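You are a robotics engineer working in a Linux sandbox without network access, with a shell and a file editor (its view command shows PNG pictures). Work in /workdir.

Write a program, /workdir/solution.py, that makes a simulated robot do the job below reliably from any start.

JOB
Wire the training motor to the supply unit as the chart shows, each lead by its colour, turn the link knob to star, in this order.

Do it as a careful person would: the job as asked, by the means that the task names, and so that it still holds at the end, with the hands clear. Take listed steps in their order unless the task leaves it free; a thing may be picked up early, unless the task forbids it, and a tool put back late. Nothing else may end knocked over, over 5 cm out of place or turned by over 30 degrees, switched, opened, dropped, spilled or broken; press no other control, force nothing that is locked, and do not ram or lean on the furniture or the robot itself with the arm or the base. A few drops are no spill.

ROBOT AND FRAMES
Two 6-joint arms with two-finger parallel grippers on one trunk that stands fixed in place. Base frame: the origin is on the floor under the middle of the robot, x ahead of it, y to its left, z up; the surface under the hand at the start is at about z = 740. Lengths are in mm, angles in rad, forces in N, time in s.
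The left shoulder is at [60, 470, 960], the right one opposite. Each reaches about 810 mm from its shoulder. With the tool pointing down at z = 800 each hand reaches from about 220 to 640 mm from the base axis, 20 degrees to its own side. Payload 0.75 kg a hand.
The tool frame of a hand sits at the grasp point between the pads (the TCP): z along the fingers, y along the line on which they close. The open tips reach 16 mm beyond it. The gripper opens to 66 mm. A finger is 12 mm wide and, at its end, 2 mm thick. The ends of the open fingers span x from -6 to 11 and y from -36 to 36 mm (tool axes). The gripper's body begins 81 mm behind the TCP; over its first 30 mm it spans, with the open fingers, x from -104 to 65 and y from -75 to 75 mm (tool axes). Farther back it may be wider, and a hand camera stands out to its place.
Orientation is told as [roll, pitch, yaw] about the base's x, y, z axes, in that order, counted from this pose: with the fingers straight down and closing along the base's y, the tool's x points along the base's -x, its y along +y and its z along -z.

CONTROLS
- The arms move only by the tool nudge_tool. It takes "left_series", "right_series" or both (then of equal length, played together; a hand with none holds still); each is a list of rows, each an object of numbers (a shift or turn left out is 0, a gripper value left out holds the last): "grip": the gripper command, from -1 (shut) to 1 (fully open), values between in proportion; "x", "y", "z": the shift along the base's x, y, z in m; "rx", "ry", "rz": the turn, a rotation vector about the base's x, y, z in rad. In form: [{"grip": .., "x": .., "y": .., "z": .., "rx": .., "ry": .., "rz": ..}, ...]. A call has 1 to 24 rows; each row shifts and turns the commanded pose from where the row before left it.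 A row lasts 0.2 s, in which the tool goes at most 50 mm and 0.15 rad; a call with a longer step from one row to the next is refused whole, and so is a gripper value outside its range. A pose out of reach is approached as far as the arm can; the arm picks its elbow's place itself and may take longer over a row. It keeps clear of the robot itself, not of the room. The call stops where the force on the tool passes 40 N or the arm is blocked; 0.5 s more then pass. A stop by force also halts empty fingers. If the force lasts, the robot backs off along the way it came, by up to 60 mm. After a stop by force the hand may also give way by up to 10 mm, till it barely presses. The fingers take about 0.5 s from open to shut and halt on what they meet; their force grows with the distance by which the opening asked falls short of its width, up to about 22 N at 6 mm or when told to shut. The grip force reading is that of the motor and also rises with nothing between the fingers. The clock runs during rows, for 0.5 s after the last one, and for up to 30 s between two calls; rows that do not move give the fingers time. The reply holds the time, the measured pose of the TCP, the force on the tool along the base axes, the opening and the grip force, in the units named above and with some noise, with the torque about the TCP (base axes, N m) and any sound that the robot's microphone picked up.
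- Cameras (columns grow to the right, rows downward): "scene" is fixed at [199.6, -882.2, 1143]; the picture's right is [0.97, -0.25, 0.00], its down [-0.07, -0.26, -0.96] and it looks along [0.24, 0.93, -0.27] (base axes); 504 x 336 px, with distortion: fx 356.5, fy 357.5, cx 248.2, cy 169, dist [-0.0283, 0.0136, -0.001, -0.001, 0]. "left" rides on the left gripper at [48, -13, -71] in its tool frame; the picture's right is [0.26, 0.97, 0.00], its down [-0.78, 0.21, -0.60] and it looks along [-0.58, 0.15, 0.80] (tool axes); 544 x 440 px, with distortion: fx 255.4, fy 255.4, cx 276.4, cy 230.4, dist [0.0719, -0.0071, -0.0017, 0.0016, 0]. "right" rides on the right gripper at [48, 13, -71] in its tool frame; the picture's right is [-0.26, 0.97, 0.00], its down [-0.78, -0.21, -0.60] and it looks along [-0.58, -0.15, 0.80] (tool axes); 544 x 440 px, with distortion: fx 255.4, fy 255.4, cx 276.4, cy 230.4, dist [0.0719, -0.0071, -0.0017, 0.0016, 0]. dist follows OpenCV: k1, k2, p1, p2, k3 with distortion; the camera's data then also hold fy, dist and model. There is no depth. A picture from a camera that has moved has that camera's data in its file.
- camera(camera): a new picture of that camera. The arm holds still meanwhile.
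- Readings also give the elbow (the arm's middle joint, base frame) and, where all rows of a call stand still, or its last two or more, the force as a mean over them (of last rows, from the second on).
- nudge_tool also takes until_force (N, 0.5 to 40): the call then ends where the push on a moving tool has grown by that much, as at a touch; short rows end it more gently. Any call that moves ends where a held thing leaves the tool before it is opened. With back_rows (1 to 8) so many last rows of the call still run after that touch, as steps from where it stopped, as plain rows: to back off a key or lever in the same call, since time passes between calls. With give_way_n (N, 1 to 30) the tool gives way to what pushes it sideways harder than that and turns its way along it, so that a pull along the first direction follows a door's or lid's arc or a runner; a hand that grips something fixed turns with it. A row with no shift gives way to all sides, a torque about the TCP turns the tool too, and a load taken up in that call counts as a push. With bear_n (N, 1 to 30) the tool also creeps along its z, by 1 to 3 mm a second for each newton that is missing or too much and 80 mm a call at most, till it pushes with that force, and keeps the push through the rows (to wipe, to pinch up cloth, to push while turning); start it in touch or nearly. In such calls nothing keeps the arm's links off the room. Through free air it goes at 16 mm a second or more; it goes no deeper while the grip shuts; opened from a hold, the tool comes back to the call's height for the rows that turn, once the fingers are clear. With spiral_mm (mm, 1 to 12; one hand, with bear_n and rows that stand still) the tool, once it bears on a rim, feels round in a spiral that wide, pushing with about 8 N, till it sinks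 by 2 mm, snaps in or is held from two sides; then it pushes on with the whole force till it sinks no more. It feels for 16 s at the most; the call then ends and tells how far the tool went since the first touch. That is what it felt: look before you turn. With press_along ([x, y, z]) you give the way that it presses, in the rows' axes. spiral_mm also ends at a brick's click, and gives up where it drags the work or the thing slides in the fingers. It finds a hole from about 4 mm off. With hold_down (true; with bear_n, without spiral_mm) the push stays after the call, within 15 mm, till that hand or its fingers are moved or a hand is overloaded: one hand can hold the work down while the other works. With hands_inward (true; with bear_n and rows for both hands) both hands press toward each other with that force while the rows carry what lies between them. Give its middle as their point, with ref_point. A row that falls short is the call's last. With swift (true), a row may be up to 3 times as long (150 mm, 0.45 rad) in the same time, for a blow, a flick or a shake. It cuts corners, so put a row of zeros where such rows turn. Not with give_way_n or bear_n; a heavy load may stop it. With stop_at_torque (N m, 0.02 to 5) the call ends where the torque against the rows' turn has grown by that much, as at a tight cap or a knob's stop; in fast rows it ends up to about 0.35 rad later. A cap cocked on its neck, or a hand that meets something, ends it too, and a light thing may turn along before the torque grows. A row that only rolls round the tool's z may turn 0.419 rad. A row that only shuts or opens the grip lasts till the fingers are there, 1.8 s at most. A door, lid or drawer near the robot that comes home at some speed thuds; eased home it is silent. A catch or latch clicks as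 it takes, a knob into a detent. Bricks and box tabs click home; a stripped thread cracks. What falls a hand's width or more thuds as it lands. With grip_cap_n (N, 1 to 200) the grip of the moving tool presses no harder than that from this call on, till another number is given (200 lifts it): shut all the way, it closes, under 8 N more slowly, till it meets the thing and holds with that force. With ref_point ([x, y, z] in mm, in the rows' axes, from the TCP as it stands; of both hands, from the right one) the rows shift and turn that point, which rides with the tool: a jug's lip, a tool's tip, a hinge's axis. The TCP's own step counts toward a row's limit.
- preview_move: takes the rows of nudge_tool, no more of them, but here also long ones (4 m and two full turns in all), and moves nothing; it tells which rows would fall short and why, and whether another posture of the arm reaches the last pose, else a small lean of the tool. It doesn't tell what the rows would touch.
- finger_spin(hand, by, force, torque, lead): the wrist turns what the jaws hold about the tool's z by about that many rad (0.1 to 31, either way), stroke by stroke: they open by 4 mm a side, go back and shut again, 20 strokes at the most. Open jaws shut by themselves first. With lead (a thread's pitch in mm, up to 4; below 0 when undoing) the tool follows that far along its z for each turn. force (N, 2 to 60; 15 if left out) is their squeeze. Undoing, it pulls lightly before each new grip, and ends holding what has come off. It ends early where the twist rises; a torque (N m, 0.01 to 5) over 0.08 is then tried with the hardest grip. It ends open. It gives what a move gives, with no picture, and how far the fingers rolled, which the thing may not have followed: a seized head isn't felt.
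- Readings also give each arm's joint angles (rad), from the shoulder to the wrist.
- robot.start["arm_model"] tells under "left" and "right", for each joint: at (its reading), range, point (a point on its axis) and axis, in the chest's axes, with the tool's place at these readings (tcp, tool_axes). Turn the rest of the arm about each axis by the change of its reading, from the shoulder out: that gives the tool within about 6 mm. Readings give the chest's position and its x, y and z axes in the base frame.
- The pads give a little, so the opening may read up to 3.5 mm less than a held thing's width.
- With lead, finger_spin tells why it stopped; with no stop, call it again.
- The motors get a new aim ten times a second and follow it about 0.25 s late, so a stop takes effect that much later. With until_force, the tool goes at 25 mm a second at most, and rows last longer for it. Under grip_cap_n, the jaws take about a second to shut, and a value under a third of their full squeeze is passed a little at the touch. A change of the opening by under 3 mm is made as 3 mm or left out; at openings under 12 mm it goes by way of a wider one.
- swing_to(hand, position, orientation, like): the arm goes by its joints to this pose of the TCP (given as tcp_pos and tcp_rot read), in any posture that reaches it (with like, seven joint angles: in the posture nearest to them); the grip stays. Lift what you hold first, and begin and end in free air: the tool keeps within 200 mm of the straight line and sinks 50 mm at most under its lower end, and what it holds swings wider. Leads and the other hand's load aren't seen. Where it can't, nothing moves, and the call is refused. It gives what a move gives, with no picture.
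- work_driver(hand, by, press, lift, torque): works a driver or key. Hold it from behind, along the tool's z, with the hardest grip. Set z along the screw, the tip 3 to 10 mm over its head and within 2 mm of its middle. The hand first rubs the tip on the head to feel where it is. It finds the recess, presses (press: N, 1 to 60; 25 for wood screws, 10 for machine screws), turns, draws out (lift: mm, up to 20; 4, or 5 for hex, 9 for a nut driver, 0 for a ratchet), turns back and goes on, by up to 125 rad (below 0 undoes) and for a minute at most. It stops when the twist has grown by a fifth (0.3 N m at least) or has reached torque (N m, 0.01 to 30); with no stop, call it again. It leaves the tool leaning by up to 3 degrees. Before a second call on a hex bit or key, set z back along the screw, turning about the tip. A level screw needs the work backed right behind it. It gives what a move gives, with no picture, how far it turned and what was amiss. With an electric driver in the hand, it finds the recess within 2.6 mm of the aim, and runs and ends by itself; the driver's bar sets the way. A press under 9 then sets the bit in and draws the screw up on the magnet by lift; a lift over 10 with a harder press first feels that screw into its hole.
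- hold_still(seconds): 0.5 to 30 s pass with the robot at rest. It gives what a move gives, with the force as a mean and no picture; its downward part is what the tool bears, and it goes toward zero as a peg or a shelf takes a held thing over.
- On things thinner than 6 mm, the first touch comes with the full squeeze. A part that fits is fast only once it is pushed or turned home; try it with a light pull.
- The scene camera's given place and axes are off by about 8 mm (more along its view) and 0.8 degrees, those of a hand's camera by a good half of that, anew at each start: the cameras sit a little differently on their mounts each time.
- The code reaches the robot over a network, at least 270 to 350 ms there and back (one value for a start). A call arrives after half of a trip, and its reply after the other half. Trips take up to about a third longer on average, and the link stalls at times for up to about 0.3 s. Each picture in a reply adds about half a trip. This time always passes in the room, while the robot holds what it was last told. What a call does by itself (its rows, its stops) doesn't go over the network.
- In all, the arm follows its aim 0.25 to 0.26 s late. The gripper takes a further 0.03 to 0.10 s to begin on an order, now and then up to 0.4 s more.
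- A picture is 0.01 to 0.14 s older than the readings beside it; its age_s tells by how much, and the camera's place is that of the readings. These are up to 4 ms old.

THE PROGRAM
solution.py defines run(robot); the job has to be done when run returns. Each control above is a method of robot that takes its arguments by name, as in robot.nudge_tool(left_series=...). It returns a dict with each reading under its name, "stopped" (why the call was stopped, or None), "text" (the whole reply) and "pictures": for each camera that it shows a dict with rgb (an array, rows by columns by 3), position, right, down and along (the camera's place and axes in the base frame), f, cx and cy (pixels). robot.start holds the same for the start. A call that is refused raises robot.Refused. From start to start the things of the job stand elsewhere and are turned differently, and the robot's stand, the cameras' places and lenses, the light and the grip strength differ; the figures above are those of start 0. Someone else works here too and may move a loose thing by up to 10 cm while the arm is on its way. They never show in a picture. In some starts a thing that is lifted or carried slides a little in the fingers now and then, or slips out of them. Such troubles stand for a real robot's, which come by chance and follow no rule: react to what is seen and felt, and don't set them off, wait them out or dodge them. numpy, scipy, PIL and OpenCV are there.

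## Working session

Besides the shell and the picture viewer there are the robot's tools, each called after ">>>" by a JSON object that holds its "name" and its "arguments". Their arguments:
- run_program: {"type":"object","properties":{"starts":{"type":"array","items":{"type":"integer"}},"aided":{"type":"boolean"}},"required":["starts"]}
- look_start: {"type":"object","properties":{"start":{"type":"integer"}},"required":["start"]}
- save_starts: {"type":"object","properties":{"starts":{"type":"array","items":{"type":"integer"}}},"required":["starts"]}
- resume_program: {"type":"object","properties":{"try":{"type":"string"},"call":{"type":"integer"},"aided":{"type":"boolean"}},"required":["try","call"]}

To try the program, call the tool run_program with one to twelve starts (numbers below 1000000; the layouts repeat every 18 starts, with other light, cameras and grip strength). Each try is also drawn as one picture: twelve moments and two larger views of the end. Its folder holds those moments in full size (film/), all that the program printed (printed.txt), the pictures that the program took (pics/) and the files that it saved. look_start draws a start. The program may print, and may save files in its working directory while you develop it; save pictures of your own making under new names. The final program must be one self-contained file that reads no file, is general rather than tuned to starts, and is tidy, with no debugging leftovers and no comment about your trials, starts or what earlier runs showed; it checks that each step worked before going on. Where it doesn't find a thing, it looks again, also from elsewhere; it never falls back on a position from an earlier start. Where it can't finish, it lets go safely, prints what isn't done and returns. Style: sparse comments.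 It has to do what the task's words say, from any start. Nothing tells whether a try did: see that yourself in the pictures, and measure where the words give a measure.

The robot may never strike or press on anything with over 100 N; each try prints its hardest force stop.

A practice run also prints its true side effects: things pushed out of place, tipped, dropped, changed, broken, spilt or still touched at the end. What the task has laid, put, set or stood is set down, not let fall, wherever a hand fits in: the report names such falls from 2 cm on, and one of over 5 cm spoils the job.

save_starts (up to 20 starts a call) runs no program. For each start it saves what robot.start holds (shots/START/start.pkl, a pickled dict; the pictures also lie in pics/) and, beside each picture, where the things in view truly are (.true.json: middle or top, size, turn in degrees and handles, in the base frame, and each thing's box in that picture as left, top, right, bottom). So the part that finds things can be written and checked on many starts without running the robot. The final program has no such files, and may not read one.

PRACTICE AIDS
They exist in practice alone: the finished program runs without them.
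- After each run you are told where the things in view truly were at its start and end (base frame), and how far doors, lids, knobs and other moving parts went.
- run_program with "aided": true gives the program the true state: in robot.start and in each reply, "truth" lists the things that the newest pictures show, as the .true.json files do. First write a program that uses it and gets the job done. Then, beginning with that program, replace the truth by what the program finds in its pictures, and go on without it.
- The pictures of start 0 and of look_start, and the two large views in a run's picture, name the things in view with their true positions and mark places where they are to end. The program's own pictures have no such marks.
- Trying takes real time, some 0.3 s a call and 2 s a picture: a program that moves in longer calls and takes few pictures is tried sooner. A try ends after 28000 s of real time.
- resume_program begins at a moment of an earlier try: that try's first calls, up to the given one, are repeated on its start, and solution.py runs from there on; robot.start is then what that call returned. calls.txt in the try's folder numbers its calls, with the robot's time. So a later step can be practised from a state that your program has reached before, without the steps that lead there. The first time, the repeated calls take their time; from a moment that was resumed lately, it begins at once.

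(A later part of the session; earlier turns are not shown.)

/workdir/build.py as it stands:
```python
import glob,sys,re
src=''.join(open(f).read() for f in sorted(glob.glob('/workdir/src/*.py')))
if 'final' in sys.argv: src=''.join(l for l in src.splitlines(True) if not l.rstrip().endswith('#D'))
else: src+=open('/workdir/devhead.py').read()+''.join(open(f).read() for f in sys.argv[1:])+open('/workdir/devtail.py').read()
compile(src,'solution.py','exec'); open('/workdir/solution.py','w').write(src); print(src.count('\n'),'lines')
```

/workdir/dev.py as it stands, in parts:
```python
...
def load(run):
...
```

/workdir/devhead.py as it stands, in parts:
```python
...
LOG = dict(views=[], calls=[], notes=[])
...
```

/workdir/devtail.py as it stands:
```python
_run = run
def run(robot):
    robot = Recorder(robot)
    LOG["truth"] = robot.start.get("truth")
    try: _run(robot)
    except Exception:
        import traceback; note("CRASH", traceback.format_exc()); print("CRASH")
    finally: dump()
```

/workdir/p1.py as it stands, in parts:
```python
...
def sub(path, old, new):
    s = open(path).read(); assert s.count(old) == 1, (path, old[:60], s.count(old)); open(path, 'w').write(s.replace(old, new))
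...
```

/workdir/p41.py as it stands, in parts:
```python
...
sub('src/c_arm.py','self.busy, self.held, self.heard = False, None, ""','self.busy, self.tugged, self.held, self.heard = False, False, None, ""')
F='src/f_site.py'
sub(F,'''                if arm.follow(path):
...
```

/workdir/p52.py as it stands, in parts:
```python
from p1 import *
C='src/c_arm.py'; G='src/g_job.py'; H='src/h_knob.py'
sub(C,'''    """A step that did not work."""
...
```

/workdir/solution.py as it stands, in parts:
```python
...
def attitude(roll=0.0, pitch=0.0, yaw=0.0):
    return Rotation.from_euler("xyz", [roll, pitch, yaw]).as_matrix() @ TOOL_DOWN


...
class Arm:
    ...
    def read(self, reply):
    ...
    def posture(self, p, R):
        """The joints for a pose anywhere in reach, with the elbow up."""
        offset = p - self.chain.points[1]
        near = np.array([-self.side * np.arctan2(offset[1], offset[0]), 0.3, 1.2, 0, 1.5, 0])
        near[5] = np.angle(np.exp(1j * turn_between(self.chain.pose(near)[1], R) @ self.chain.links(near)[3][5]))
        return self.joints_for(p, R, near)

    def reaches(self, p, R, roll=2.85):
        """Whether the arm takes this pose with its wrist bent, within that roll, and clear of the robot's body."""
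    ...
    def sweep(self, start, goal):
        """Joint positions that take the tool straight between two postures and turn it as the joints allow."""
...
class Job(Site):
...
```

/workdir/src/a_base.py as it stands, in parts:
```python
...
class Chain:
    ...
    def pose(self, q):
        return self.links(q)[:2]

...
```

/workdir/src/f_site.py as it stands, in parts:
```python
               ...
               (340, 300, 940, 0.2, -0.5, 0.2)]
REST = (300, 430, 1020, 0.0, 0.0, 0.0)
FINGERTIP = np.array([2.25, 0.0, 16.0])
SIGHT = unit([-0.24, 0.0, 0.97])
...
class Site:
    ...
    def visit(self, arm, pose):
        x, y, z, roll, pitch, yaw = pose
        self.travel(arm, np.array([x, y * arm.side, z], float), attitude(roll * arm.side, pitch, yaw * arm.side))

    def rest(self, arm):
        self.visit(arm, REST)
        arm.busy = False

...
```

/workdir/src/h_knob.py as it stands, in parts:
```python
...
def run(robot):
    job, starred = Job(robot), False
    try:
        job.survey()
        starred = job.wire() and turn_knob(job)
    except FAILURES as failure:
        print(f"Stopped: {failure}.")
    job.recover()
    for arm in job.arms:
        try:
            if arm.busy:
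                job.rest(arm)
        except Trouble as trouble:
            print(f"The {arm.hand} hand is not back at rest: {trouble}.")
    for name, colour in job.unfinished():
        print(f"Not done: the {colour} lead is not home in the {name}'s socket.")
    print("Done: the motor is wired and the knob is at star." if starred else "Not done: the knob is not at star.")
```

```bash
cd /workdir && cat > p54.py <<'EOF'
from p1 import *
F='src/f_site.py'; H='src/h_knob.py'
sub(F,'REST = (300, 430, 1020, 0.0, 0.0, 0.0)\n','REST, PARK = (300, 430, 1020, 0.0, 0.0, 0.0), (300, 200, 1100, 0.0, 0.0, 0.0)\n')
sub(F,'''    def rest(self, arm):
        self.visit(arm, REST)
''','''    def rest(self, arm, pose=REST):
        self.visit(arm, pose)
''')
sub(H,'''    for arm in job.arms:
        try:
            if arm.busy:
                job.rest(arm)
        except Trouble as trouble:
            print(f"The {arm.hand} hand is not back at rest: {trouble}.")
''','''    for arm in sorted(job.arms, key=lambda arm: not arm.busy):
        try:
            job.rest(arm, PARK)
        except Trouble as trouble:
            print(f"The {arm.hand} hand is not parked: {trouble}.")
''')
EOF
python p54.py && python build.py final && python lint.py && cp solution.py final_046.py && cp -r src src_046 && python - <<'EOF'
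import pickle,numpy as np
exec(open('solution.py').read())
import glob
class Rb: pass
for f in sorted(glob.glob('shots/*/start.pkl'))[:18:3]:
    r=Rb(); r.start=pickle.load(open(f,'rb'))
    j=Job(r)
    for a in j.arms:
        x,y,z,*_=PARK; p=np.array([x,y*a.side,z],float); q=a.posture(p,attitude()); x,y,z,*_=REST
        print(f,a.hand,a.reaches(p,attitude()),np.round(q,2),len(a.sweep(a.posture(np.array([x,y*a.side,z],float),attitude()),q)))
EOF
tail -22 solution.py
```

```text
2024 lines
unused top []
unused attrs []
UNDEFINED in lattice ['axes']
UNDEFINED in round_part ['sections']
shots/0/start.pkl left True [0.84 0.02 1.42 0.   1.71 0.84] 6
shots/0/start.pkl right True [0.84 0.02 1.42 0.   1.71 0.84] 6
shots/100/start.pkl left True [0.84 0.02 1.42 0.   1.71 0.84] 6
shots/100/start.pkl right True [0.84 0.01 1.42 0.   1.71 0.84] 6
shots/103/start.pkl left True [0.84 0.02 1.42 0.   1.71 0.84] 6
shots/103/start.pkl right True [0.84 0.01 1.42 0.   1.71 0.84] 6
shots/106/start.pkl left True [0.84 0.02 1.42 0.   1.71 0.84] 6
shots/106/start.pkl right True [0.84 0.02 1.42 0.   1.71 0.84] 6
shots/109/start.pkl left True [0.84 0.02 1.42 0.   1.71 0.84] 6
shots/109/start.pkl right True [0.84 0.01 1.42 0.   1.71 0.84] 6
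shots/111/start.pkl left True [0.84 0.01 1.42 0.   1.71 0.84] 6
shots/111/start.pkl right True [0.84 0.02 1.42 0.   1.71 0.84] 6
                twist_bar(site, arm, pivot, pointing, goal + np.sign(goal - pointing) * np.radians(3 + 2 * attempt))
        except FAILURES as failure:
            print(f"Trying anew: {failure}.")
    return False


def run(robot):
    job, starred = Job(robot), False
    try:
        job.survey()
        starred = job.wire() and turn_knob(job)
    except FAILURES as failure:
        print(f"Stopped: {failure}.")
    job.recover()
    for arm in sorted(job.arms, key=lambda arm: not arm.busy):
        try:
            job.rest(arm, PARK)
        except Trouble as trouble:
            print(f"The {arm.hand} hand is not parked: {trouble}.")
    for name, colour in job.unfinished():
        print(f"Not done: the {colour} lead is not home in the {name}'s socket.")
    print("Done: the motor is wired and the knob is at star." if starred else "Not done: the knob is not at star.")
```

>>> {"name": "run_program", "arguments": {"starts": [1020,1021,1022,1023,1024,1025,1026,1027,1028,1029]}}

```text
start 1020: the program ran to its end; ended at 817 s after 469 calls; force stops 0; side effects: none; picture: runs/046_start1020/film.png
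truly, at the start (base frame, mm): brown lead middle [349.0, -14.0, 743.0]; brown plug middle [364.0, 247.0, 746.0], turned 126.0 degrees; brown plug middle [334.0, -276.0, 746.0], turned 126.0 degrees; black lead middle [489.0, 134.0, 743.0]; black plug middle [507.0, 395.0, 746.0], turned 43.0 degrees; black plug middle [471.0, -128.0, 746.0], turned 52.0 degrees; grey lead middle [291.0, 83.0, 743.0]; grey plug middle [292.0, 345.0, 746.0], turned 50.0 degrees; grey plug middle [291.0, -179.0, 746.0], turned 46.0 degrees; blue lead middle [434.0, 62.0, 743.0]; blue plug middle [488.0, 318.0, 746.0], turned 75.0 degrees; blue plug middle [381.0, -194.0, 746.0], turned 50.0 degrees; green lead middle [337.0, 62.0, 743.0]; green plug middle [351.0, 323.0, 746.0], turned 130.0 degrees; green plug middle [324.0, -200.0, 746.0], turned 109.0 degrees; link knob middle [582.0, -20.0, 830.0], turned to -45.0 degrees (shut -45.0, open 45.0)
truly, at the end (base frame, mm): brown lead middle [411.0, 147.0, 763.0]; brown plug middle [522.0, 310.0, 788.0], turned -46.0 degrees; brown plug middle [522.0, -20.0, 788.0], turned -92.0 degrees; black lead middle [395.0, 148.0, 760.0]; black plug middle [522.0, 270.0, 788.0], turned -86.0 degrees; black plug middle [522.0, 20.0, 788.0], turned -90.0 degrees; grey lead middle [400.0, 83.0, 765.0]; grey plug middle [522.0, 230.0, 788.0], turned -16.0 degrees; grey plug middle [522.0, -60.0, 788.0], turned -89.0 degrees; blue lead middle [403.0, 48.0, 762.0]; blue plug middle [522.0, 190.0, 788.0], turned 80.0 degrees; blue plug middle [522.0, -100.0, 788.0], turned -50.0 degrees; green lead middle [383.0, 104.0, 763.0]; green plug middle [522.0, 150.0, 788.0], turned 12.0 degrees; green plug middle [522.0, 60.0, 788.0], turned -90.0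 degrees; link knob middle [582.0, -20.0, 830.0], turned to 44.9 degrees (shut -45.0, open 45.0)
truly, parts that move: link knob turns from -45 (shut) to 45 (open) degrees: -45 at the start, -45 to 45 on the way, 44.9 at the end
Trying anew: the fingers do not get down beside the black plug.
Done: the motor is wired and the knob is at star.

start 1021: the program ran to its end; ended at 715 s after 390 calls; force stops 0; side effects: none; picture: runs/046_start1021/film.png
truly, at the start (base frame, mm): brown lead middle [498.0, 3.0, 743.0]; brown plug middle [517.0, 264.0, 746.0], turned 119.0 degrees; brown plug middle [479.0, -258.0, 746.0], turned 129.0 degrees; black lead middle [459.0, -167.0, 743.0]; black plug middle [458.0, 93.0, 746.0], turned -34.0 degrees; black plug middle [464.0, -428.0, 746.0], turned -46.0 degrees; grey lead middle [368.0, -1.0, 743.0]; grey plug middle [419.0, 256.0, 746.0], turned 39.0 degrees; grey plug middle [317.0, -257.0, 746.0], turned 35.0 degrees; blue lead middle [424.0, -74.0, 743.0]; blue plug middle [440.0, 188.0, 746.0], turned 81.0 degrees; blue plug middle [408.0, -335.0, 746.0], turned 59.0 degrees; green lead middle [469.0, -80.0, 743.0]; green plug middle [500.0, 178.0, 746.0], turned 167.0 degrees; green plug middle [442.0, -340.0, 746.0], turned 25.0 degrees; link knob middle [582.0, -220.0, 830.0], turned to -45.0 degrees (shut -45.0, open 45.0)
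truly, at the end (base frame, mm): brown lead middle [413.0, -54.0, 759.0]; brown plug middle [522.0, 110.0, 788.0], turned -92.0 degrees; brown plug middle [522.0, -220.0, 788.0], turned 168.0 degrees; black lead middle [395.0, -55.0, 760.0]; black plug middle [522.0, 70.0, 788.0], turned -85.0 degrees; black plug middle [522.0, -180.0, 788.0], turned -135.0 degrees; grey lead middle [400.0, -119.0, 768.0]; grey plug middle [522.0, 30.0, 788.0], turned -90.0 degrees; grey plug middle [522.0, -260.0, 788.0], turned 65.0 degrees; blue lead middle [400.0, -156.0, 765.0]; blue plug middle [522.0, -10.0, 788.0], turned -90.0 degrees; blue plug middle [522.0, -300.0, 788.0], turned -80.0 degrees; green lead middle [387.0, -110.0, 761.0]; green plug middle [522.0, -50.0, 788.0], turned -90.0 degrees; green plug middle [522.0, -140.0, 788.0], turned -89.0 degrees; link knob middle [582.0, -220.0, 830.0], turned to 45.0 degrees (shut -45.0, open 45.0)
truly, parts that move: link knob turns from -45 (shut) to 45 (open) degrees: -45 at the start, -45 to 45 on the way, 45 at the end
Done: the motor is wired and the knob is at star.

start 1022: the program ran to its end; ended at 804 s after 459 calls; force stops 0; side effects: none; picture: runs/046_start1022/film.png
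truly, at the start (base frame, mm): brown lead middle [488.0, -33.0, 743.0]; brown plug middle [499.0, 227.0, 746.0], turned 159.0 degrees; brown plug middle [513.0, -291.0, 746.0], turned 46.0 degrees; black lead middle [477.0, -109.0, 744.0]; black plug middle [490.0, 152.0, 746.0], turned -88.0 degrees; black plug middle [489.0, -369.0, 746.0], turned -178.0 degrees; grey lead middle [332.0, -186.0, 743.0]; grey plug middle [306.0, 74.0, 746.0], turned 9.0 degrees; grey plug middle [352.0, -445.0, 746.0], turned -170.0 degrees; blue lead middle [354.0, -129.0, 743.0]; blue plug middle [407.0, 127.0, 746.0], turned 84.0 degrees; blue plug middle [272.0, -376.0, 747.0], turned -118.0 degrees; green lead middle [320.0, -220.0, 744.0]; green plug middle [355.0, 37.0, 746.0], turned 30.0 degrees; green plug middle [281.0, -477.0, 746.0], turned 179.0 degrees; link knob middle [582.0, -220.0, 830.0], turned to -45.0 degrees (shut -45.0, open 45.0)
truly, at the end (base frame, mm): brown lead middle [413.0, -59.0, 762.0]; brown plug middle [522.0, 110.0, 788.0], turned 49.0 degrees; brown plug middle [522.0, -220.0, 788.0], turned -47.0 degrees; black lead middle [402.0, -63.0, 761.0]; black plug middle [521.0, 70.0, 788.0], turned -88.0 degrees; black plug middle [522.0, -180.0, 788.0], turned 30.0 degrees; grey lead middle [404.0, -127.0, 762.0]; grey plug middle [522.0, 30.0, 788.0], turned -89.0 degrees; grey plug middle [522.0, -260.0, 788.0], turned -38.0 degrees; blue lead middle [401.0, -146.0, 764.0]; blue plug middle [522.0, -10.0, 788.0], turned -89.0 degrees; blue plug middle [522.0, -300.0, 788.0], turned -87.0 degrees; green lead middle [383.0, -100.0, 762.0]; green plug middle [522.0, -50.0, 788.0], turned -89.0 degrees; green plug middle [522.0, -140.0, 788.0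], turned -114.0 degrees; link knob middle [582.0, -220.0, 830.0], turned to 45.0 degrees (shut -45.0, open 45.0)
truly, parts that move: link knob turns from -45 (shut) to 45 (open) degrees: -45 at the start, -45 to 45 on the way, 45 at the end
Done: the motor is wired and the knob is at star.

start 1023: the program ran to its end; ended at 698 s after 410 calls; force stops 0; side effects: none; picture: runs/046_start1023/film.png
truly, at the start (base frame, mm): brown lead middle [455.0, 86.0, 743.0]; brown plug middle [420.0, 345.0, 746.0], turned 130.0 degrees; brown plug middle [490.0, -174.0, 746.0], turned 141.0 degrees; black lead middle [515.0, -6.0, 743.0]; black plug middle [507.0, 255.0, 746.0], turned 48.0 degrees; black plug middle [523.0, -269.0, 746.0], turned 57.0 degrees; grey lead middle [397.0, -80.0, 743.0]; grey plug middle [406.0, 181.0, 746.0], turned 12.0 degrees; grey plug middle [388.0, -337.0, 746.0], turned -44.0 degrees; blue lead middle [434.0, 3.0, 743.0]; blue plug middle [404.0, 261.0, 746.0], turned 116.0 degrees; blue plug middle [449.0, -258.0, 746.0], turned 81.0 degrees; green lead middle [377.0, -124.0, 743.0]; green plug middle [348.0, 135.0, 746.0], turned -165.0 degrees; green plug middle [431.0, -378.0, 746.0], turned 47.0 degrees; link knob middle [582.0, -120.0, 830.0], turned to -45.0 degrees (shut -45.0, open 45.0)
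truly, at the end (base frame, mm): brown lead middle [413.0, 46.0, 761.0]; brown plug middle [522.0, 210.0, 788.0], turned 84.0 degrees; brown plug middle [522.0, -120.0, 788.0], turned 8.0 degrees; black lead middle [395.0, 47.0, 760.0]; black plug middle [522.0, 170.0, 788.0], turned 5.0 degrees; black plug middle [522.0, -80.0, 788.0], turned 90.0 degrees; grey lead middle [400.0, -17.0, 765.0]; grey plug middle [522.0, 130.0, 788.0], turned -55.0 degrees; grey plug middle [522.0, -160.0, 788.0], turned 127.0 degrees; blue lead middle [402.0, -55.0, 761.0]; blue plug middle [522.0, 90.0, 788.0], turned 58.0 degrees; blue plug middle [522.0, -200.0, 788.0], turned -91.0 degrees; green lead middle [384.0, -10.0, 762.0]; green plug middle [522.0, 50.0, 788.0], turned -88.0 degrees; green plug middle [522.0, -40.0, 788.0], turned -90.0 degrees; link knob middle [582.0, -120.0, 830.0], turned to 45.0 degrees (shut -45.0, open 45.0)
truly, parts that move: link knob turns from -45 (shut) to 45 (open) degrees: -45 at the start, -45 to 45 on the way, 45 at the end
Done: the motor is wired and the knob is at star.

start 1024: the program ran to its end; ended at 724 s after 399 calls; force stops 0; side effects: none; picture: runs/046_start1024/film.png
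truly, at the start (base frame, mm): brown lead middle [345.0, -102.0, 743.0]; brown plug middle [313.0, 158.0, 746.0], turned 111.0 degrees; brown plug middle [375.0, -362.0, 746.0], turned 128.0 degrees; black lead middle [412.0, -60.0, 743.0]; black plug middle [409.0, 201.0, 747.0], turned -89.0 degrees; black plug middle [414.0, -323.0, 746.0], turned 59.0 degrees; grey lead middle [263.0, -87.0, 743.0]; grey plug middle [243.0, 175.0, 746.0], turned 54.0 degrees; grey plug middle [283.0, -348.0, 746.0], turned 50.0 degrees; blue lead middle [417.0, 92.0, 743.0]; blue plug middle [442.0, 351.0, 746.0], turned 92.0 degrees; blue plug middle [466.0, -155.0, 746.0], turned -41.0 degrees; green lead middle [346.0, 5.0, 743.0]; green plug middle [316.0, 266.0, 746.0], turned 118.0 degrees; green plug middle [376.0, -255.0, 746.0], turned 118.0 degrees; link knob middle [532.0, -120.0, 830.0], turned to -45.0 degrees (shut -45.0, open 45.0)
truly, at the end (base frame, mm): brown lead middle [363.0, 42.0, 762.0]; brown plug middle [472.0, 210.0, 788.0], turned -25.0 degrees; brown plug middle [472.0, -120.0, 788.0], turned -132.0 degrees; black lead middle [367.0, 12.0, 761.0]; black plug middle [472.0, 170.0, 788.0], turned -77.0 degrees; black plug middle [472.0, -80.0, 788.0], turned 89.0 degrees; grey lead middle [350.0, -15.0, 767.0]; grey plug middle [472.0, 130.0, 788.0], turned -33.0 degrees; grey plug middle [472.0, -160.0, 788.0], turned -5.0 degrees; blue lead middle [370.0, -24.0, 762.0]; blue plug middle [472.0, 90.0, 788.0], turned -103.0 degrees; blue plug middle [472.0, -200.0, 788.0], turned -90.0 degrees; green lead middle [337.0, -13.0, 761.0]; green plug middle [472.0, 50.0, 788.0], turned -6.0 degrees; green plug middle [472.0, -40.0, 788.0], turned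 167.0 degrees; link knob middle [532.0, -120.0, 830.0], turned to 45.0 degrees (shut -45.0, open 45.0)
truly, parts that move: link knob turns from -45 (shut) to 45 (open) degrees: -45 at the start, -45 to 45 on the way, 45 at the end
Done: the motor is wired and the knob is at star.

start 1025: the program ran to its end; ended at 706 s after 401 calls; force stops 0; side effects: none; picture: runs/046_start1025/film.png
truly, at the start (base frame, mm): brown lead middle [331.0, -24.0, 743.0]; brown plug middle [340.0, 236.0, 746.0], turned 19.0 degrees; brown plug middle [330.0, -285.0, 746.0], turned 116.0 degrees; black lead middle [373.0, -218.0, 743.0]; black plug middle [430.0, 36.0, 746.0], turned 8.0 degrees; black plug middle [315.0, -471.0, 746.0], turned -55.0 degrees; grey lead middle [262.0, -167.0, 743.0]; grey plug middle [255.0, 95.0, 746.0], turned 52.0 degrees; grey plug middle [270.0, -429.0, 746.0], turned 48.0 degrees; blue lead middle [350.0, -93.0, 744.0]; blue plug middle [359.0, 168.0, 746.0], turned 133.0 degrees; blue plug middle [388.0, -345.0, 747.0], turned -66.0 degrees; green lead middle [310.0, -132.0, 743.0]; green plug middle [309.0, 129.0, 746.0], turned 120.0 degrees; green plug middle [312.0, -395.0, 746.0], turned 138.0 degrees; link knob middle [532.0, -220.0, 830.0], turned to -45.0 degrees (shut -45.0, open 45.0)
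truly, at the end (base frame, mm): brown lead middle [361.0, -58.0, 765.0]; brown plug middle [472.0, 110.0, 788.0], turned -11.0 degrees; brown plug middle [472.0, -220.0, 788.0], turned -75.0 degrees; black lead middle [366.0, -93.0, 765.0]; black plug middle [472.0, 70.0, 788.0], turned 1.0 degrees; black plug middle [472.0, -180.0, 788.0], turned 120.0 degrees; grey lead middle [350.0, -117.0, 768.0]; grey plug middle [472.0, 30.0, 788.0], turned 45.0 degrees; grey plug middle [472.0, -260.0, 788.0], turned -27.0 degrees; blue lead middle [354.0, -154.0, 760.0]; blue plug middle [472.0, -10.0, 788.0], turned -90.0 degrees; blue plug middle [472.0, -300.0, 788.0], turned -113.0 degrees; green lead middle [334.0, -87.0, 762.0]; green plug middle [472.0, -50.0, 788.0], turned -89.0 degrees; green plug middle [472.0, -140.0, 788.0], turned 137.0 degrees; link knob middle [532.0, -220.0, 830.0], turned to 45.0 degrees (shut -45.0, open 45.0)
truly, parts that move: link knob turns from -45 (shut) to 45 (open) degrees: -45 at the start, -45 to 45 on the way, 45 at the end
Done: the motor is wired and the knob is at star.

start 1026: the program ran to its end; ended at 706 s after 410 calls; force stops 0; side effects: none; picture: runs/046_start1026/film.png
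truly, at the start (base frame, mm): brown lead middle [382.0, -70.0, 743.0]; brown plug middle [404.0, 182.0, 746.0], turned -11.0 degrees; brown plug middle [390.0, -327.0, 746.0], turned 40.0 degrees; black lead middle [463.0, 18.0, 743.0]; black plug middle [465.0, 279.0, 746.0], turned 46.0 degrees; black plug middle [461.0, -245.0, 746.0], turned 55.0 degrees; grey lead middle [294.0, -33.0, 743.0]; grey plug middle [294.0, 230.0, 746.0], turned 50.0 degrees; grey plug middle [294.0, -294.0, 746.0], turned 46.0 degrees; blue lead middle [422.0, 34.0, 743.0]; blue plug middle [414.0, 296.0, 746.0], turned 80.0 degrees; blue plug middle [433.0, -227.0, 746.0], turned 91.0 degrees; green lead middle [404.0, -78.0, 744.0]; green plug middle [441.0, 179.0, 746.0], turned 155.0 degrees; green plug middle [354.0, -334.0, 746.0], turned -29.0 degrees; link knob middle [582.0, -120.0, 830.0], turned to -45.0 degrees (shut -45.0, open 45.0)
truly, at the end (base frame, mm): brown lead middle [411.0, 39.0, 764.0]; brown plug middle [522.0, 210.0, 788.0], turned -91.0 degrees; brown plug middle [522.0, -120.0, 788.0], turned -87.0 degrees; black lead middle [398.0, 43.0, 758.0]; black plug middle [522.0, 170.0, 788.0], turned -61.0 degrees; black plug middle [522.0, -80.0, 788.0], turned 78.0 degrees; grey lead middle [399.0, -15.0, 768.0]; grey plug middle [522.0, 130.0, 788.0], turned 16.0 degrees; grey plug middle [522.0, -160.0, 788.0], turned 100.0 degrees; blue lead middle [408.0, -45.0, 763.0]; blue plug middle [522.0, 90.0, 788.0], turned -59.0 degrees; blue plug middle [522.0, -200.0, 788.0], turned -21.0 degrees; green lead middle [385.0, -8.0, 762.0]; green plug middle [522.0, 50.0, 788.0], turned -87.0 degrees; green plug middle [522.0, -40.0, 788.0], turned -90.0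 degrees; link knob middle [582.0, -120.0, 830.0], turned to 45.0 degrees (shut -45.0, open 45.0)
truly, parts that move: link knob turns from -45 (shut) to 45 (open) degrees: -45 at the start, -45 to 45 on the way, 45 at the end
Done: the motor is wired and the knob is at star.

start 1027: the program ran to its end; ended at 1975 s after 1047 calls; force stops 0; side effects: none; picture: runs/046_start1027/film.png
truly, at the start (base frame, mm): brown lead middle [373.0, -125.0, 743.0]; brown plug middle [394.0, 135.0, 746.0], turned 27.0 degrees; brown plug middle [358.0, -387.0, 746.0], turned 156.0 degrees; black lead middle [493.0, -144.0, 745.0]; black plug middle [511.0, 116.0, 746.0], turned -91.0 degrees; black plug middle [478.0, -406.0, 746.0], turned 51.0 degrees; grey lead middle [372.0, 39.0, 744.0]; grey plug middle [391.0, 298.0, 746.0], turned 7.0 degrees; grey plug middle [381.0, -221.0, 747.0], turned -87.0 degrees; blue lead middle [489.0, -3.0, 743.0]; blue plug middle [522.0, 250.0, 746.0], turned 95.0 degrees; blue plug middle [431.0, -249.0, 746.0], turned 169.0 degrees; green lead middle [470.0, 47.0, 743.0]; green plug middle [441.0, 307.0, 746.0], turned 108.0 degrees; green plug middle [511.0, -212.0, 746.0], turned 63.0 degrees; link knob middle [582.0, -170.0, 830.0], turned to -45.0 degrees (shut -45.0, open 45.0)
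truly, at the end (base frame, mm): brown lead middle [423.0, -21.0, 765.0]; brown plug middle [522.0, 160.0, 788.0], turned 91.0 degrees; brown plug middle [522.0, -170.0, 788.0], turned 85.0 degrees; black lead middle [324.0, 99.0, 731.0]; black plug middle [221.0, 120.0, 550.0], turned -74.0 degrees; black plug middle [519.0, 120.0, 788.0], turned 91.0 degrees; grey lead middle [408.0, -46.0, 761.0]; grey plug middle [522.0, 80.0, 788.0], turned -75.0 degrees; grey plug middle [522.0, -210.0, 788.0], turned -142.0 degrees; blue lead middle [430.0, -81.0, 776.0]; blue plug middle [522.0, 40.0, 788.0], turned -89.0 degrees; blue plug middle [522.0, -250.0, 788.0], turned 17.0 degrees; green lead middle [401.0, -5.0, 765.0]; green plug middle [522.0, 0.0, 788.0], turned -90.0 degrees; green plug middle [522.0, -90.0, 788.0], turned 169.0 degrees; link knob middle [582.0, -170.0, 830.0], turned to -45.0 degrees (shut -45.0, open 45.0)
truly, parts that move: link knob turns from -45 (shut) to 45 (open) degrees: -45 at the start, -45 to -45 on the way, -45 at the end
Trying anew: the left hand has no clear way.
Trying anew: the black plug is not seen where it was.
Trying anew: the black plug is not seen where it was.
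Trying anew: the fingers did not close on the black cord.
Trying anew: the fingers did not close on the black cord.
Trying anew: the fingers did not close on the black cord.
Trying anew: the fingers did not close on the black cord.
Trying anew: the fingers did not close on the black cord.
Not done: the black lead is not home in the motor's socket.
Not done: the knob is not at star.

start 1028: the program ran to its end; ended at 705 s after 397 calls; force stops 0; side effects: none; picture: runs/046_start1028/film.png
truly, at the start (base frame, mm): brown lead middle [513.0, 64.0, 743.0]; brown plug middle [525.0, 326.0, 746.0], turned 125.0 degrees; brown plug middle [501.0, -198.0, 746.0], turned 128.0 degrees; black lead middle [459.0, -83.0, 743.0]; black plug middle [439.0, 178.0, 746.0], turned 51.0 degrees; black plug middle [478.0, -345.0, 746.0], turned 60.0 degrees; grey lead middle [304.0, 46.0, 743.0]; grey plug middle [305.0, 308.0, 746.0], turned 50.0 degrees; grey plug middle [303.0, -216.0, 746.0], turned 46.0 degrees; blue lead middle [399.0, -7.0, 743.0]; blue plug middle [415.0, 255.0, 746.0], turned 84.0 degrees; blue plug middle [384.0, -268.0, 746.0], turned 58.0 degrees; green lead middle [377.0, 81.0, 743.0]; green plug middle [412.0, 340.0, 746.0], turned 125.0 degrees; green plug middle [342.0, -179.0, 746.0], turned 104.0 degrees; link knob middle [582.0, -120.0, 830.0], turned to -45.0 degrees (shut -45.0, open 45.0)
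truly, at the end (base frame, mm): brown lead middle [412.0, 45.0, 761.0]; brown plug middle [522.0, 210.0, 788.0], turned -72.0 degrees; brown plug middle [522.0, -120.0, 788.0], turned -78.0 degrees; black lead middle [396.0, 37.0, 760.0]; black plug middle [522.0, 170.0, 788.0], turned -76.0 degrees; black plug middle [522.0, -80.0, 788.0], turned -118.0 degrees; grey lead middle [400.0, -15.0, 767.0]; grey plug middle [522.0, 130.0, 788.0], turned 60.0 degrees; grey plug middle [522.0, -160.0, 788.0], turned -160.0 degrees; blue lead middle [402.0, -52.0, 763.0]; blue plug middle [522.0, 90.0, 788.0], turned 70.0 degrees; blue plug middle [522.0, -200.0, 788.0], turned -49.0 degrees; green lead middle [384.0, 2.0, 762.0]; green plug middle [522.0, 50.0, 788.0], turned -88.0 degrees; green plug middle [522.0, -40.0, 788.0], turned -90.0 degrees; link knob middle [582.0, -120.0, 830.0], turned to 45.0 degrees (shut -45.0, open 45.0)
truly, parts that move: link knob turns from -45 (shut) to 45 (open) degrees: -45 at the start, -45 to 45 on the way, 45 at the end
Done: the motor is wired and the knob is at star.

start 1029: the program ran to its end; ended at 658 s after 384 calls; force stops 0; side effects: none; picture: runs/046_start1029/film.png
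truly, at the start (base frame, mm): brown lead middle [390.0, -13.0, 743.0]; brown plug middle [391.0, 249.0, 746.0], turned 123.0 degrees; brown plug middle [389.0, -275.0, 746.0], turned -171.0 degrees; black lead middle [471.0, -74.0, 743.0]; black plug middle [467.0, 187.0, 747.0], turned -92.0 degrees; black plug middle [476.0, -337.0, 746.0], turned 72.0 degrees; grey lead middle [376.0, -110.0, 743.0]; grey plug middle [360.0, 152.0, 746.0], turned 63.0 degrees; grey plug middle [392.0, -371.0, 746.0], turned 57.0 degrees; blue lead middle [459.0, 23.0, 743.0]; blue plug middle [488.0, 283.0, 746.0], turned 102.0 degrees; blue plug middle [430.0, -238.0, 746.0], turned 12.0 degrees; green lead middle [334.0, -36.0, 743.0]; green plug middle [341.0, 225.0, 746.0], turned 131.0 degrees; green plug middle [328.0, -299.0, 746.0], turned 110.0 degrees; link knob middle [582.0, -170.0, 830.0], turned to -45.0 degrees (shut -45.0, open 45.0)
truly, at the end (base frame, mm): brown lead middle [410.0, -6.0, 763.0]; brown plug middle [522.0, 160.0, 788.0], turned -51.0 degrees; brown plug middle [522.0, -170.0, 788.0], turned 141.0 degrees; black lead middle [404.0, -26.0, 762.0]; black plug middle [522.0, 120.0, 788.0], turned 6.0 degrees; black plug middle [522.0, -130.0, 788.0], turned 123.0 degrees; grey lead middle [402.0, -64.0, 762.0]; grey plug middle [522.0, 80.0, 788.0], turned -86.0 degrees; grey plug middle [522.0, -210.0, 788.0], turned 19.0 degrees; blue lead middle [418.0, -86.0, 761.0]; blue plug middle [522.0, 40.0, 788.0], turned -89.0 degrees; blue plug middle [522.0, -250.0, 788.0], turned -90.0 degrees; green lead middle [383.0, -47.0, 763.0]; green plug middle [522.0, 0.0, 788.0], turned -90.0 degrees; green plug middle [522.0, -90.0, 788.0], turned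 -160.0 degrees; link knob middle [582.0, -170.0, 830.0], turned to 45.0 degrees (shut -45.0, open 45.0)
truly, parts that move: link knob turns from -45 (shut) to 45 (open) degrees: -45 at the start, -45 to 45 on the way, 45 at the end
Done: the motor is wired and the knob is at star.
```

```bash
cd /workdir; cmp solution.py final_046.py && echo same; ls runs/046_start1027 runs/046_start1027/film; ls runs/046_start1027/pics | wc -l; ls runs/046_start1027/pics | head -8; cat runs/046_start1027/printed.txt; grep camera runs/046_start1027/calls.txt | awk '{printf "%s@%d ",$1,$2}'
```

```text
same
runs/046_start1027:
calls.txt
film
film.png
pics
printed.txt
solution.py

runs/046_start1027/film:
00_0s.png
01_51s.png
02_105s.png
03_195s.png
04_305s.png
05_481s.png
06_660s.png
07_918s.png
08_1132s.png
09_1398s.png
10_1637s.png
11_1975s.png
654
000_left.json
000_left.png
000_right.json
000_right.png
000_scene.json
000_scene.png
006_left.json
006_left.png
Trying anew: the left hand has no clear way.
Trying anew: the black plug is not seen where it was.
Trying anew: the black plug is not seen where it was.
Trying anew: the fingers did not close on the black cord.
Trying anew: the fingers did not close on the black cord.
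Trying anew: the fingers did not close on the black cord.
Trying anew: the fingers did not close on the black cord.
Trying anew: the fingers did not close on the black cord.
Not done: the black lead is not home in the motor's socket.
Not done: the knob is not at star.
5@8 7@11 9@14 11@17 13@19 15@23 17@27 19@30 21@33 23@37 25@41 29@48 31@51 33@54 35@57 37@59 39@63 41@67 43@70 45@73 47@77 49@81 51@100 53@103 55@105 58@112 60@115 62@118 64@147 67@152 75@166 92@195 95@201 108@222 111@227 120@243 136@269 145@291 147@293 149@296 151@299 153@302 156@307 158@310 160@313 162@315 164@318 166@329 169@335 177@349 194@377 196@383 198@386 200@389 202@392 204@395 206@397 209@402 211@405 213@408 215@411 217@413 219@424 222@429 231@444 247@470 250@476 263@500 266@508 275@523 292@547 297@555 318@587 341@624 344@628 352@641 368@666 370@669 372@672 374@675 376@677 379@683 381@686 383@688 385@691 387@694 389@703 391@707 393@709 395@713 398@720 400@723 402@726 404@729 406@739 408@742 410@745 412@748 415@755 417@758 419@761 421@764 423@776 426@782 439@804 451@827 454@832 463@846 479@871 481@874 483@877 485@880 487@883 489@886 491@888 494@893 496@896 498@899 500@902 502@904 504@914 506@918 508@920 510@924 513@931 515@934 517@937 519@941 521@951 523@954 525@956 527@960 530@966 532@969 534@972 536@975 539@993 542@998 550@1012 570@1044 573@1049 581@1063 597@1088 599@1091 601@1094 603@1096 605@1099 608@1104 610@1107 612@1110 614@1113 616@1115 618@1122 620@1125 622@1128 624@1132 627@1139 629@1142 631@1145 633@1149 635@1156 637@1159 639@1162 641@1165 644@1172 646@1174 648@1177 650@1181 662@1215 664@1218 666@1221 668@1223 670@1226 673@1231 675@1234 677@1237 679@1240 681@1242 683@1249 685@1252 687@1255 689@1259 692@1266 694@1269 696@1272 698@1275 700@1283 702@1285 704@1288 706@1292 709@1298 711@1301 713@1304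 715@1307 726@1341 728@1344 730@1347 732@1350 734@1352 737@1358 739@1360 741@1363 743@1366 745@1368 747@1375 749@1378 751@1381 753@1385 756@1392 758@1395 760@1397 762@1401 764@1409 766@1412 768@1414 770@1418 773@1424 775@1427 777@1430 779@1433 790@1467 792@1470 794@1473 796@1475 798@1478 801@1483 803@1486 805@1489 807@1492 809@1494 811@1501 813@1504 815@1507 817@1511 820@1517 822@1520 824@1523 826@1527 828@1534 830@1537 832@1540 834@1543 837@1550 839@1553 841@1555 843@1559 854@1593 856@1596 858@1599 860@1602 862@1604 865@1609 867@1612 869@1615 871@1618 873@1620 875@1627 877@1630 879@1633 881@1637 884@1643 886@1646 888@1649 890@1653 892@1660 894@1663 896@1666 898@1669 901@1676 903@1679 905@1681 907@1685 920@1722 922@1725 924@1728 926@1730 928@1733 931@1738 933@1741 935@1744 937@1747 939@1749 941@1756 943@1759 945@1762 947@1766 950@1772 952@1776 954@1779 956@1782 958@1790 960@1793 962@1795 964@1799 967@1805 969@1808 971@1811 973@1814 984@1848 986@1851 988@1854 990@1856 992@1859 995@1864 997@1867 999@1870 1001@1873 1003@1875 1005@1882 1007@1885 1009@1888 1011@1892 1014@1899 1016@1902 1018@1905 1020@1908 1022@1916 1024@1919 1026@1922 1028@1925 1031@1931 1033@1934 1035@1937 1037@1941 
```

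View /workdir/runs/046_start1027/film.png

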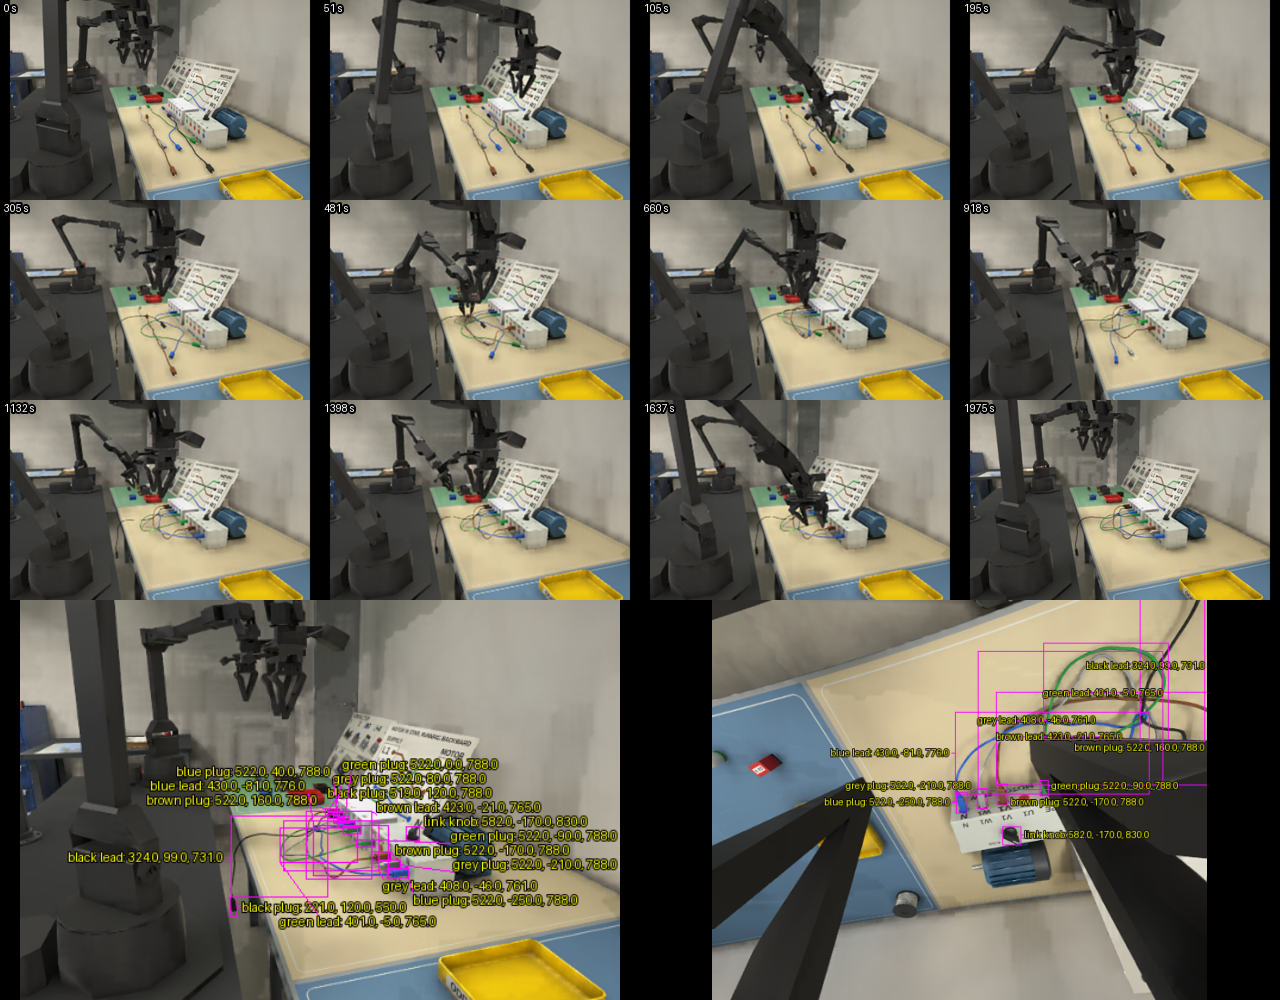

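```bash
cd /workdir && cat > pm.py <<'EOF'
import sys,glob,cv2,numpy as np,re
run,cols,sc=sys.argv[1],int(sys.argv[2]),float(sys.argv[3]); ims=[]
for n in sys.argv[4:]:
    f=glob.glob(f'runs/{run}/film/{n[1:]}_*.png') if n[0]=='f' else glob.glob(f'runs/{run}/pics/{int(n):03d}_*.png')
    im=cv2.resize(cv2.imread(f[0]),(544,440)); cv2.putText(im,f[0].split('/')[-1][:-4],(4,18),0,.7,(0,0,255),2); ims.append(cv2.resize(im,None,fx=sc,fy=sc,interpolation=cv2.INTER_AREA))
while len(ims)%cols: ims.append(0*ims[0])
cv2.imwrite('v/a.png',np.vstack([np.hstack(ims[k:k+cols]) for k in range(0,len(ims),cols)]))
EOF
ls runs/046_start1027/pics | grep png | sed -n 28,48p | tr '\n' ' '; python pm.py 046_start1027 4 0.72 65 68 76 93 96 109 112 121 137 146 152 154; sed -n 92,146p runs/046_start1027/calls.txt | tr '\n' ';'
```

```text
069_right.png 073_left.png 075_left.png 078_left.png 081_left.png 084_left.png 094_left.png 1001_right.png 1003_right.png 1005_right.png 1007_right.png 1009_right.png 1012_left.png 1014_left.png 1016_left.png 1018_left.png 1020_left.png 1022_left.png 1024_left.png 1026_left.png 1029_right.png 92 195.2 s camera;93 199.2 s nudge_tool;94 201.3 s nudge_tool;95 201.7 s camera;96 203.5 s nudge_tool;97 205.0 s nudge_tool;98 206.4 s nudge_tool;99 207.9 s nudge_tool;100 209.1 s nudge_tool;101 210.7 s nudge_tool;102 213.8 s nudge_tool;103 215.7 s nudge_tool;104 217.0 s nudge_tool;105 218.6 s nudge_tool;106 220.7 s nudge_tool;107 222.6 s nudge_tool;108 222.9 s camera;109 224.9 s nudge_tool;110 227.5 s nudge_tool;111 227.9 s camera;112 229.6 s nudge_tool;113 231.1 s nudge_tool;114 232.5 s nudge_tool;115 234.0 s nudge_tool;116 235.4 s nudge_tool;117 236.7 s nudge_tool;118 238.3 s nudge_tool;119 243.6 s nudge_tool;120 243.9 s camera;121 245.7 s nudge_tool;122 247.2 s nudge_tool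;123 248.6 s nudge_tool;124 250.1 s nudge_tool;125 251.5 s nudge_tool;126 253.1 s nudge_tool;127 254.6 s nudge_tool;128 256.1 s nudge_tool;129 257.5 s nudge_tool;130 259.0 s nudge_tool;131 260.4 s nudge_tool;132 261.8 s nudge_tool;133 263.4 s nudge_tool;134 267.6 s nudge_tool;135 269.0 s nudge_tool;136 269.4 s camera;137 272.1 s nudge_tool;138 277.7 s nudge_tool;139 280.1 s nudge_tool;140 281.7 s nudge_tool;141 283.1 s nudge_tool;142 284.4 s nudge_tool;143 289.5 s nudge_tool;144 290.9 s nudge_tool;145 291.2 s camera;146 293.6 s nudge_tool;Traceback (most recent call last):
  File "/workdir/pm.py", line 5, in <module>
    im=cv2.resize(cv2.imread(f[0]),(544,440)); cv2.putText(im,f[0].split('/')[-1][:-4],(4,18),0,.7,(0,0,255),2); ims.append(cv2.resize(im,None,fx=sc,fy=sc,interpolation=cv2.INTER_AREA))
                             ~^^^
IndexError: list index out of range
```

View /workdir/v/a.png

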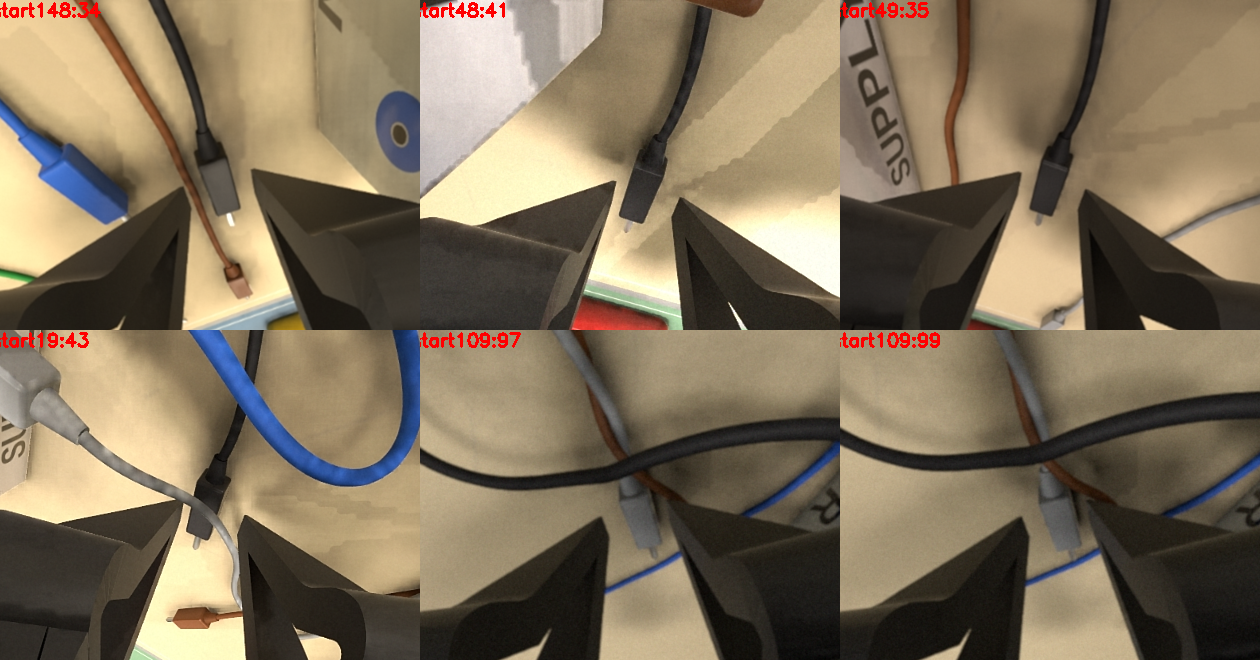

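```bash
cd /workdir && cat > pm.py <<'EOF'
import sys,glob,cv2,numpy as np,re
run,cols,sc=sys.argv[1],int(sys.argv[2]),float(sys.argv[3]); ims=[]
P=sorted((f for f in glob.glob(f'runs/{run}/pics/*.png') if '/000_' not in f),key=lambda f:int(f.split('/')[-1].split('_')[0]))
C=[l.split()[0] for l in open(f'runs/{run}/calls.txt') if 'camera' in l]; assert len(P)==len(C),(len(P),len(C)); M=dict(zip(C,P))
for n in sys.argv[4:]:
    f=glob.glob(f'runs/{run}/film/{n[1:]}_*.png')[0] if n[0]=='f' else M[n]
    im=cv2.resize(cv2.imread(f),(544,440)); cv2.putText(im,n+' '+f.split('_')[-1][:-4],(4,18),0,.7,(0,0,255),2); ims.append(cv2.resize(im,None,fx=sc,fy=sc,interpolation=cv2.INTER_AREA))
while len(ims)%cols: ims.append(0*ims[0])
cv2.imwrite('v/a.png',np.vstack([np.hstack(ims[k:k+cols]) for k in range(0,len(ims),cols)]))
EOF
python pm.py 046_start1027 4 0.72 64 92 95 108 111 120 136 145 147 149 151 153
```

```text
(no output)
```

View /workdir/v/a.png

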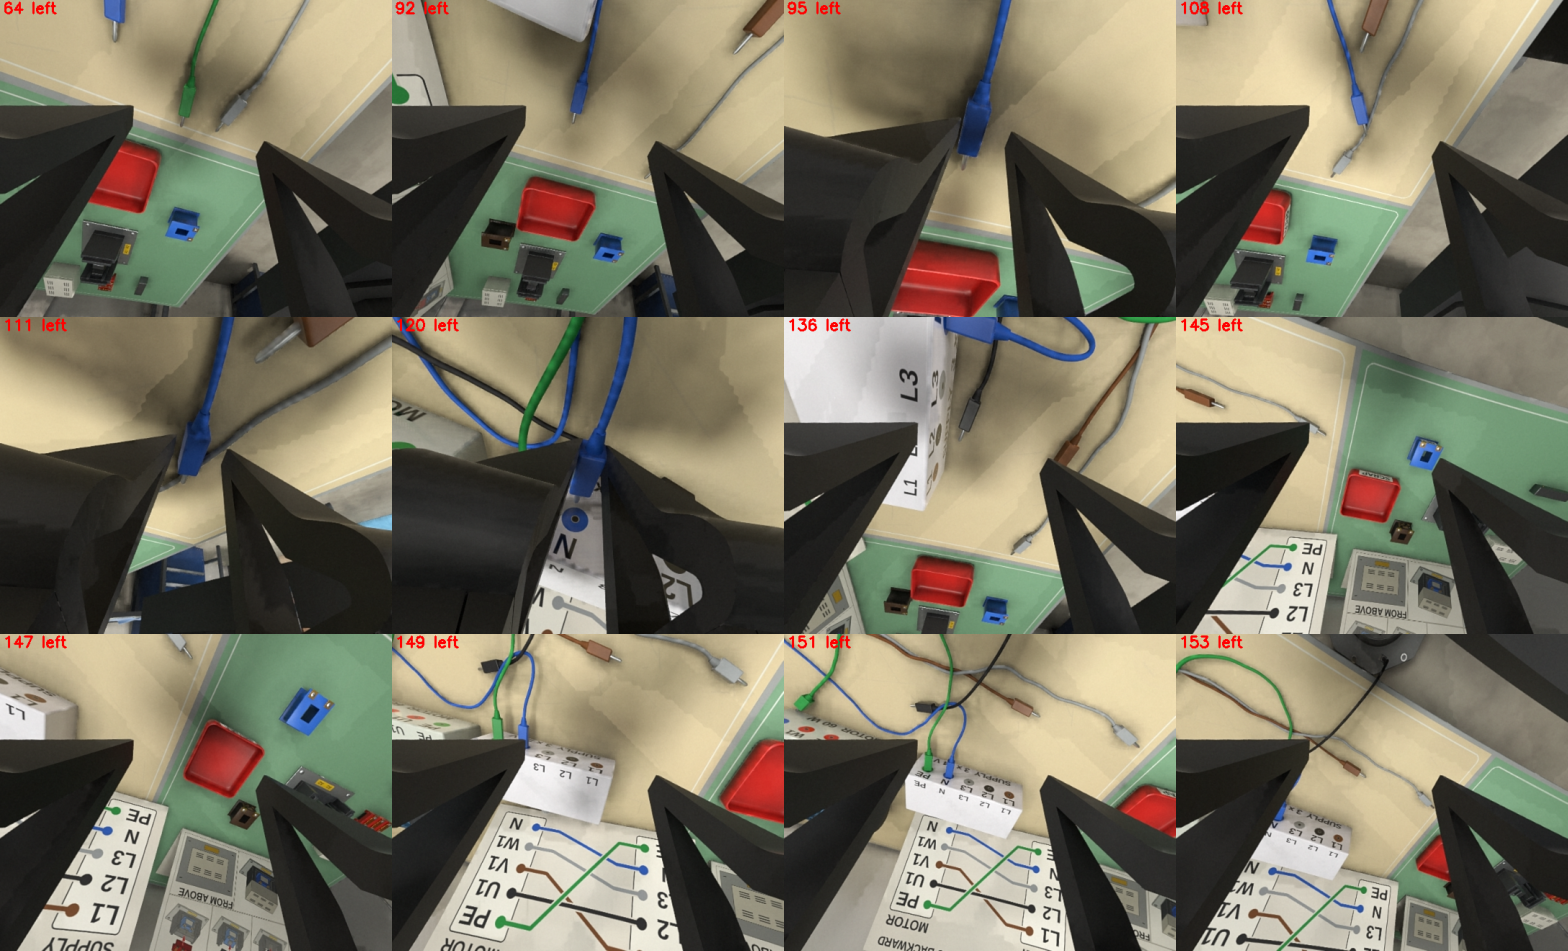

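```bash
cd /workdir && cat > exp_v.py <<'EOF'

_note = note
def note(*a):
    _note(*a)
    if a[0] == "loose" and len(LOG["calls"]) > 140: raise RuntimeError("enough")
_recover = Job.recover
def recover(self):
    _note("recover", [(a.opening, a.held is not None, a.asked, a.pose[0]) for a in self.arms]); _recover(self)
    _note("recovered", [(a.opening, a.held is not None, a.asked, a.pose[0]) for a in self.arms])
Job.recover = recover
EOF
python build.py exp_v.py; python pm.py 046_start1027 3 0.9 599 601 603 605 614 616
```

```text
2158 lines
```

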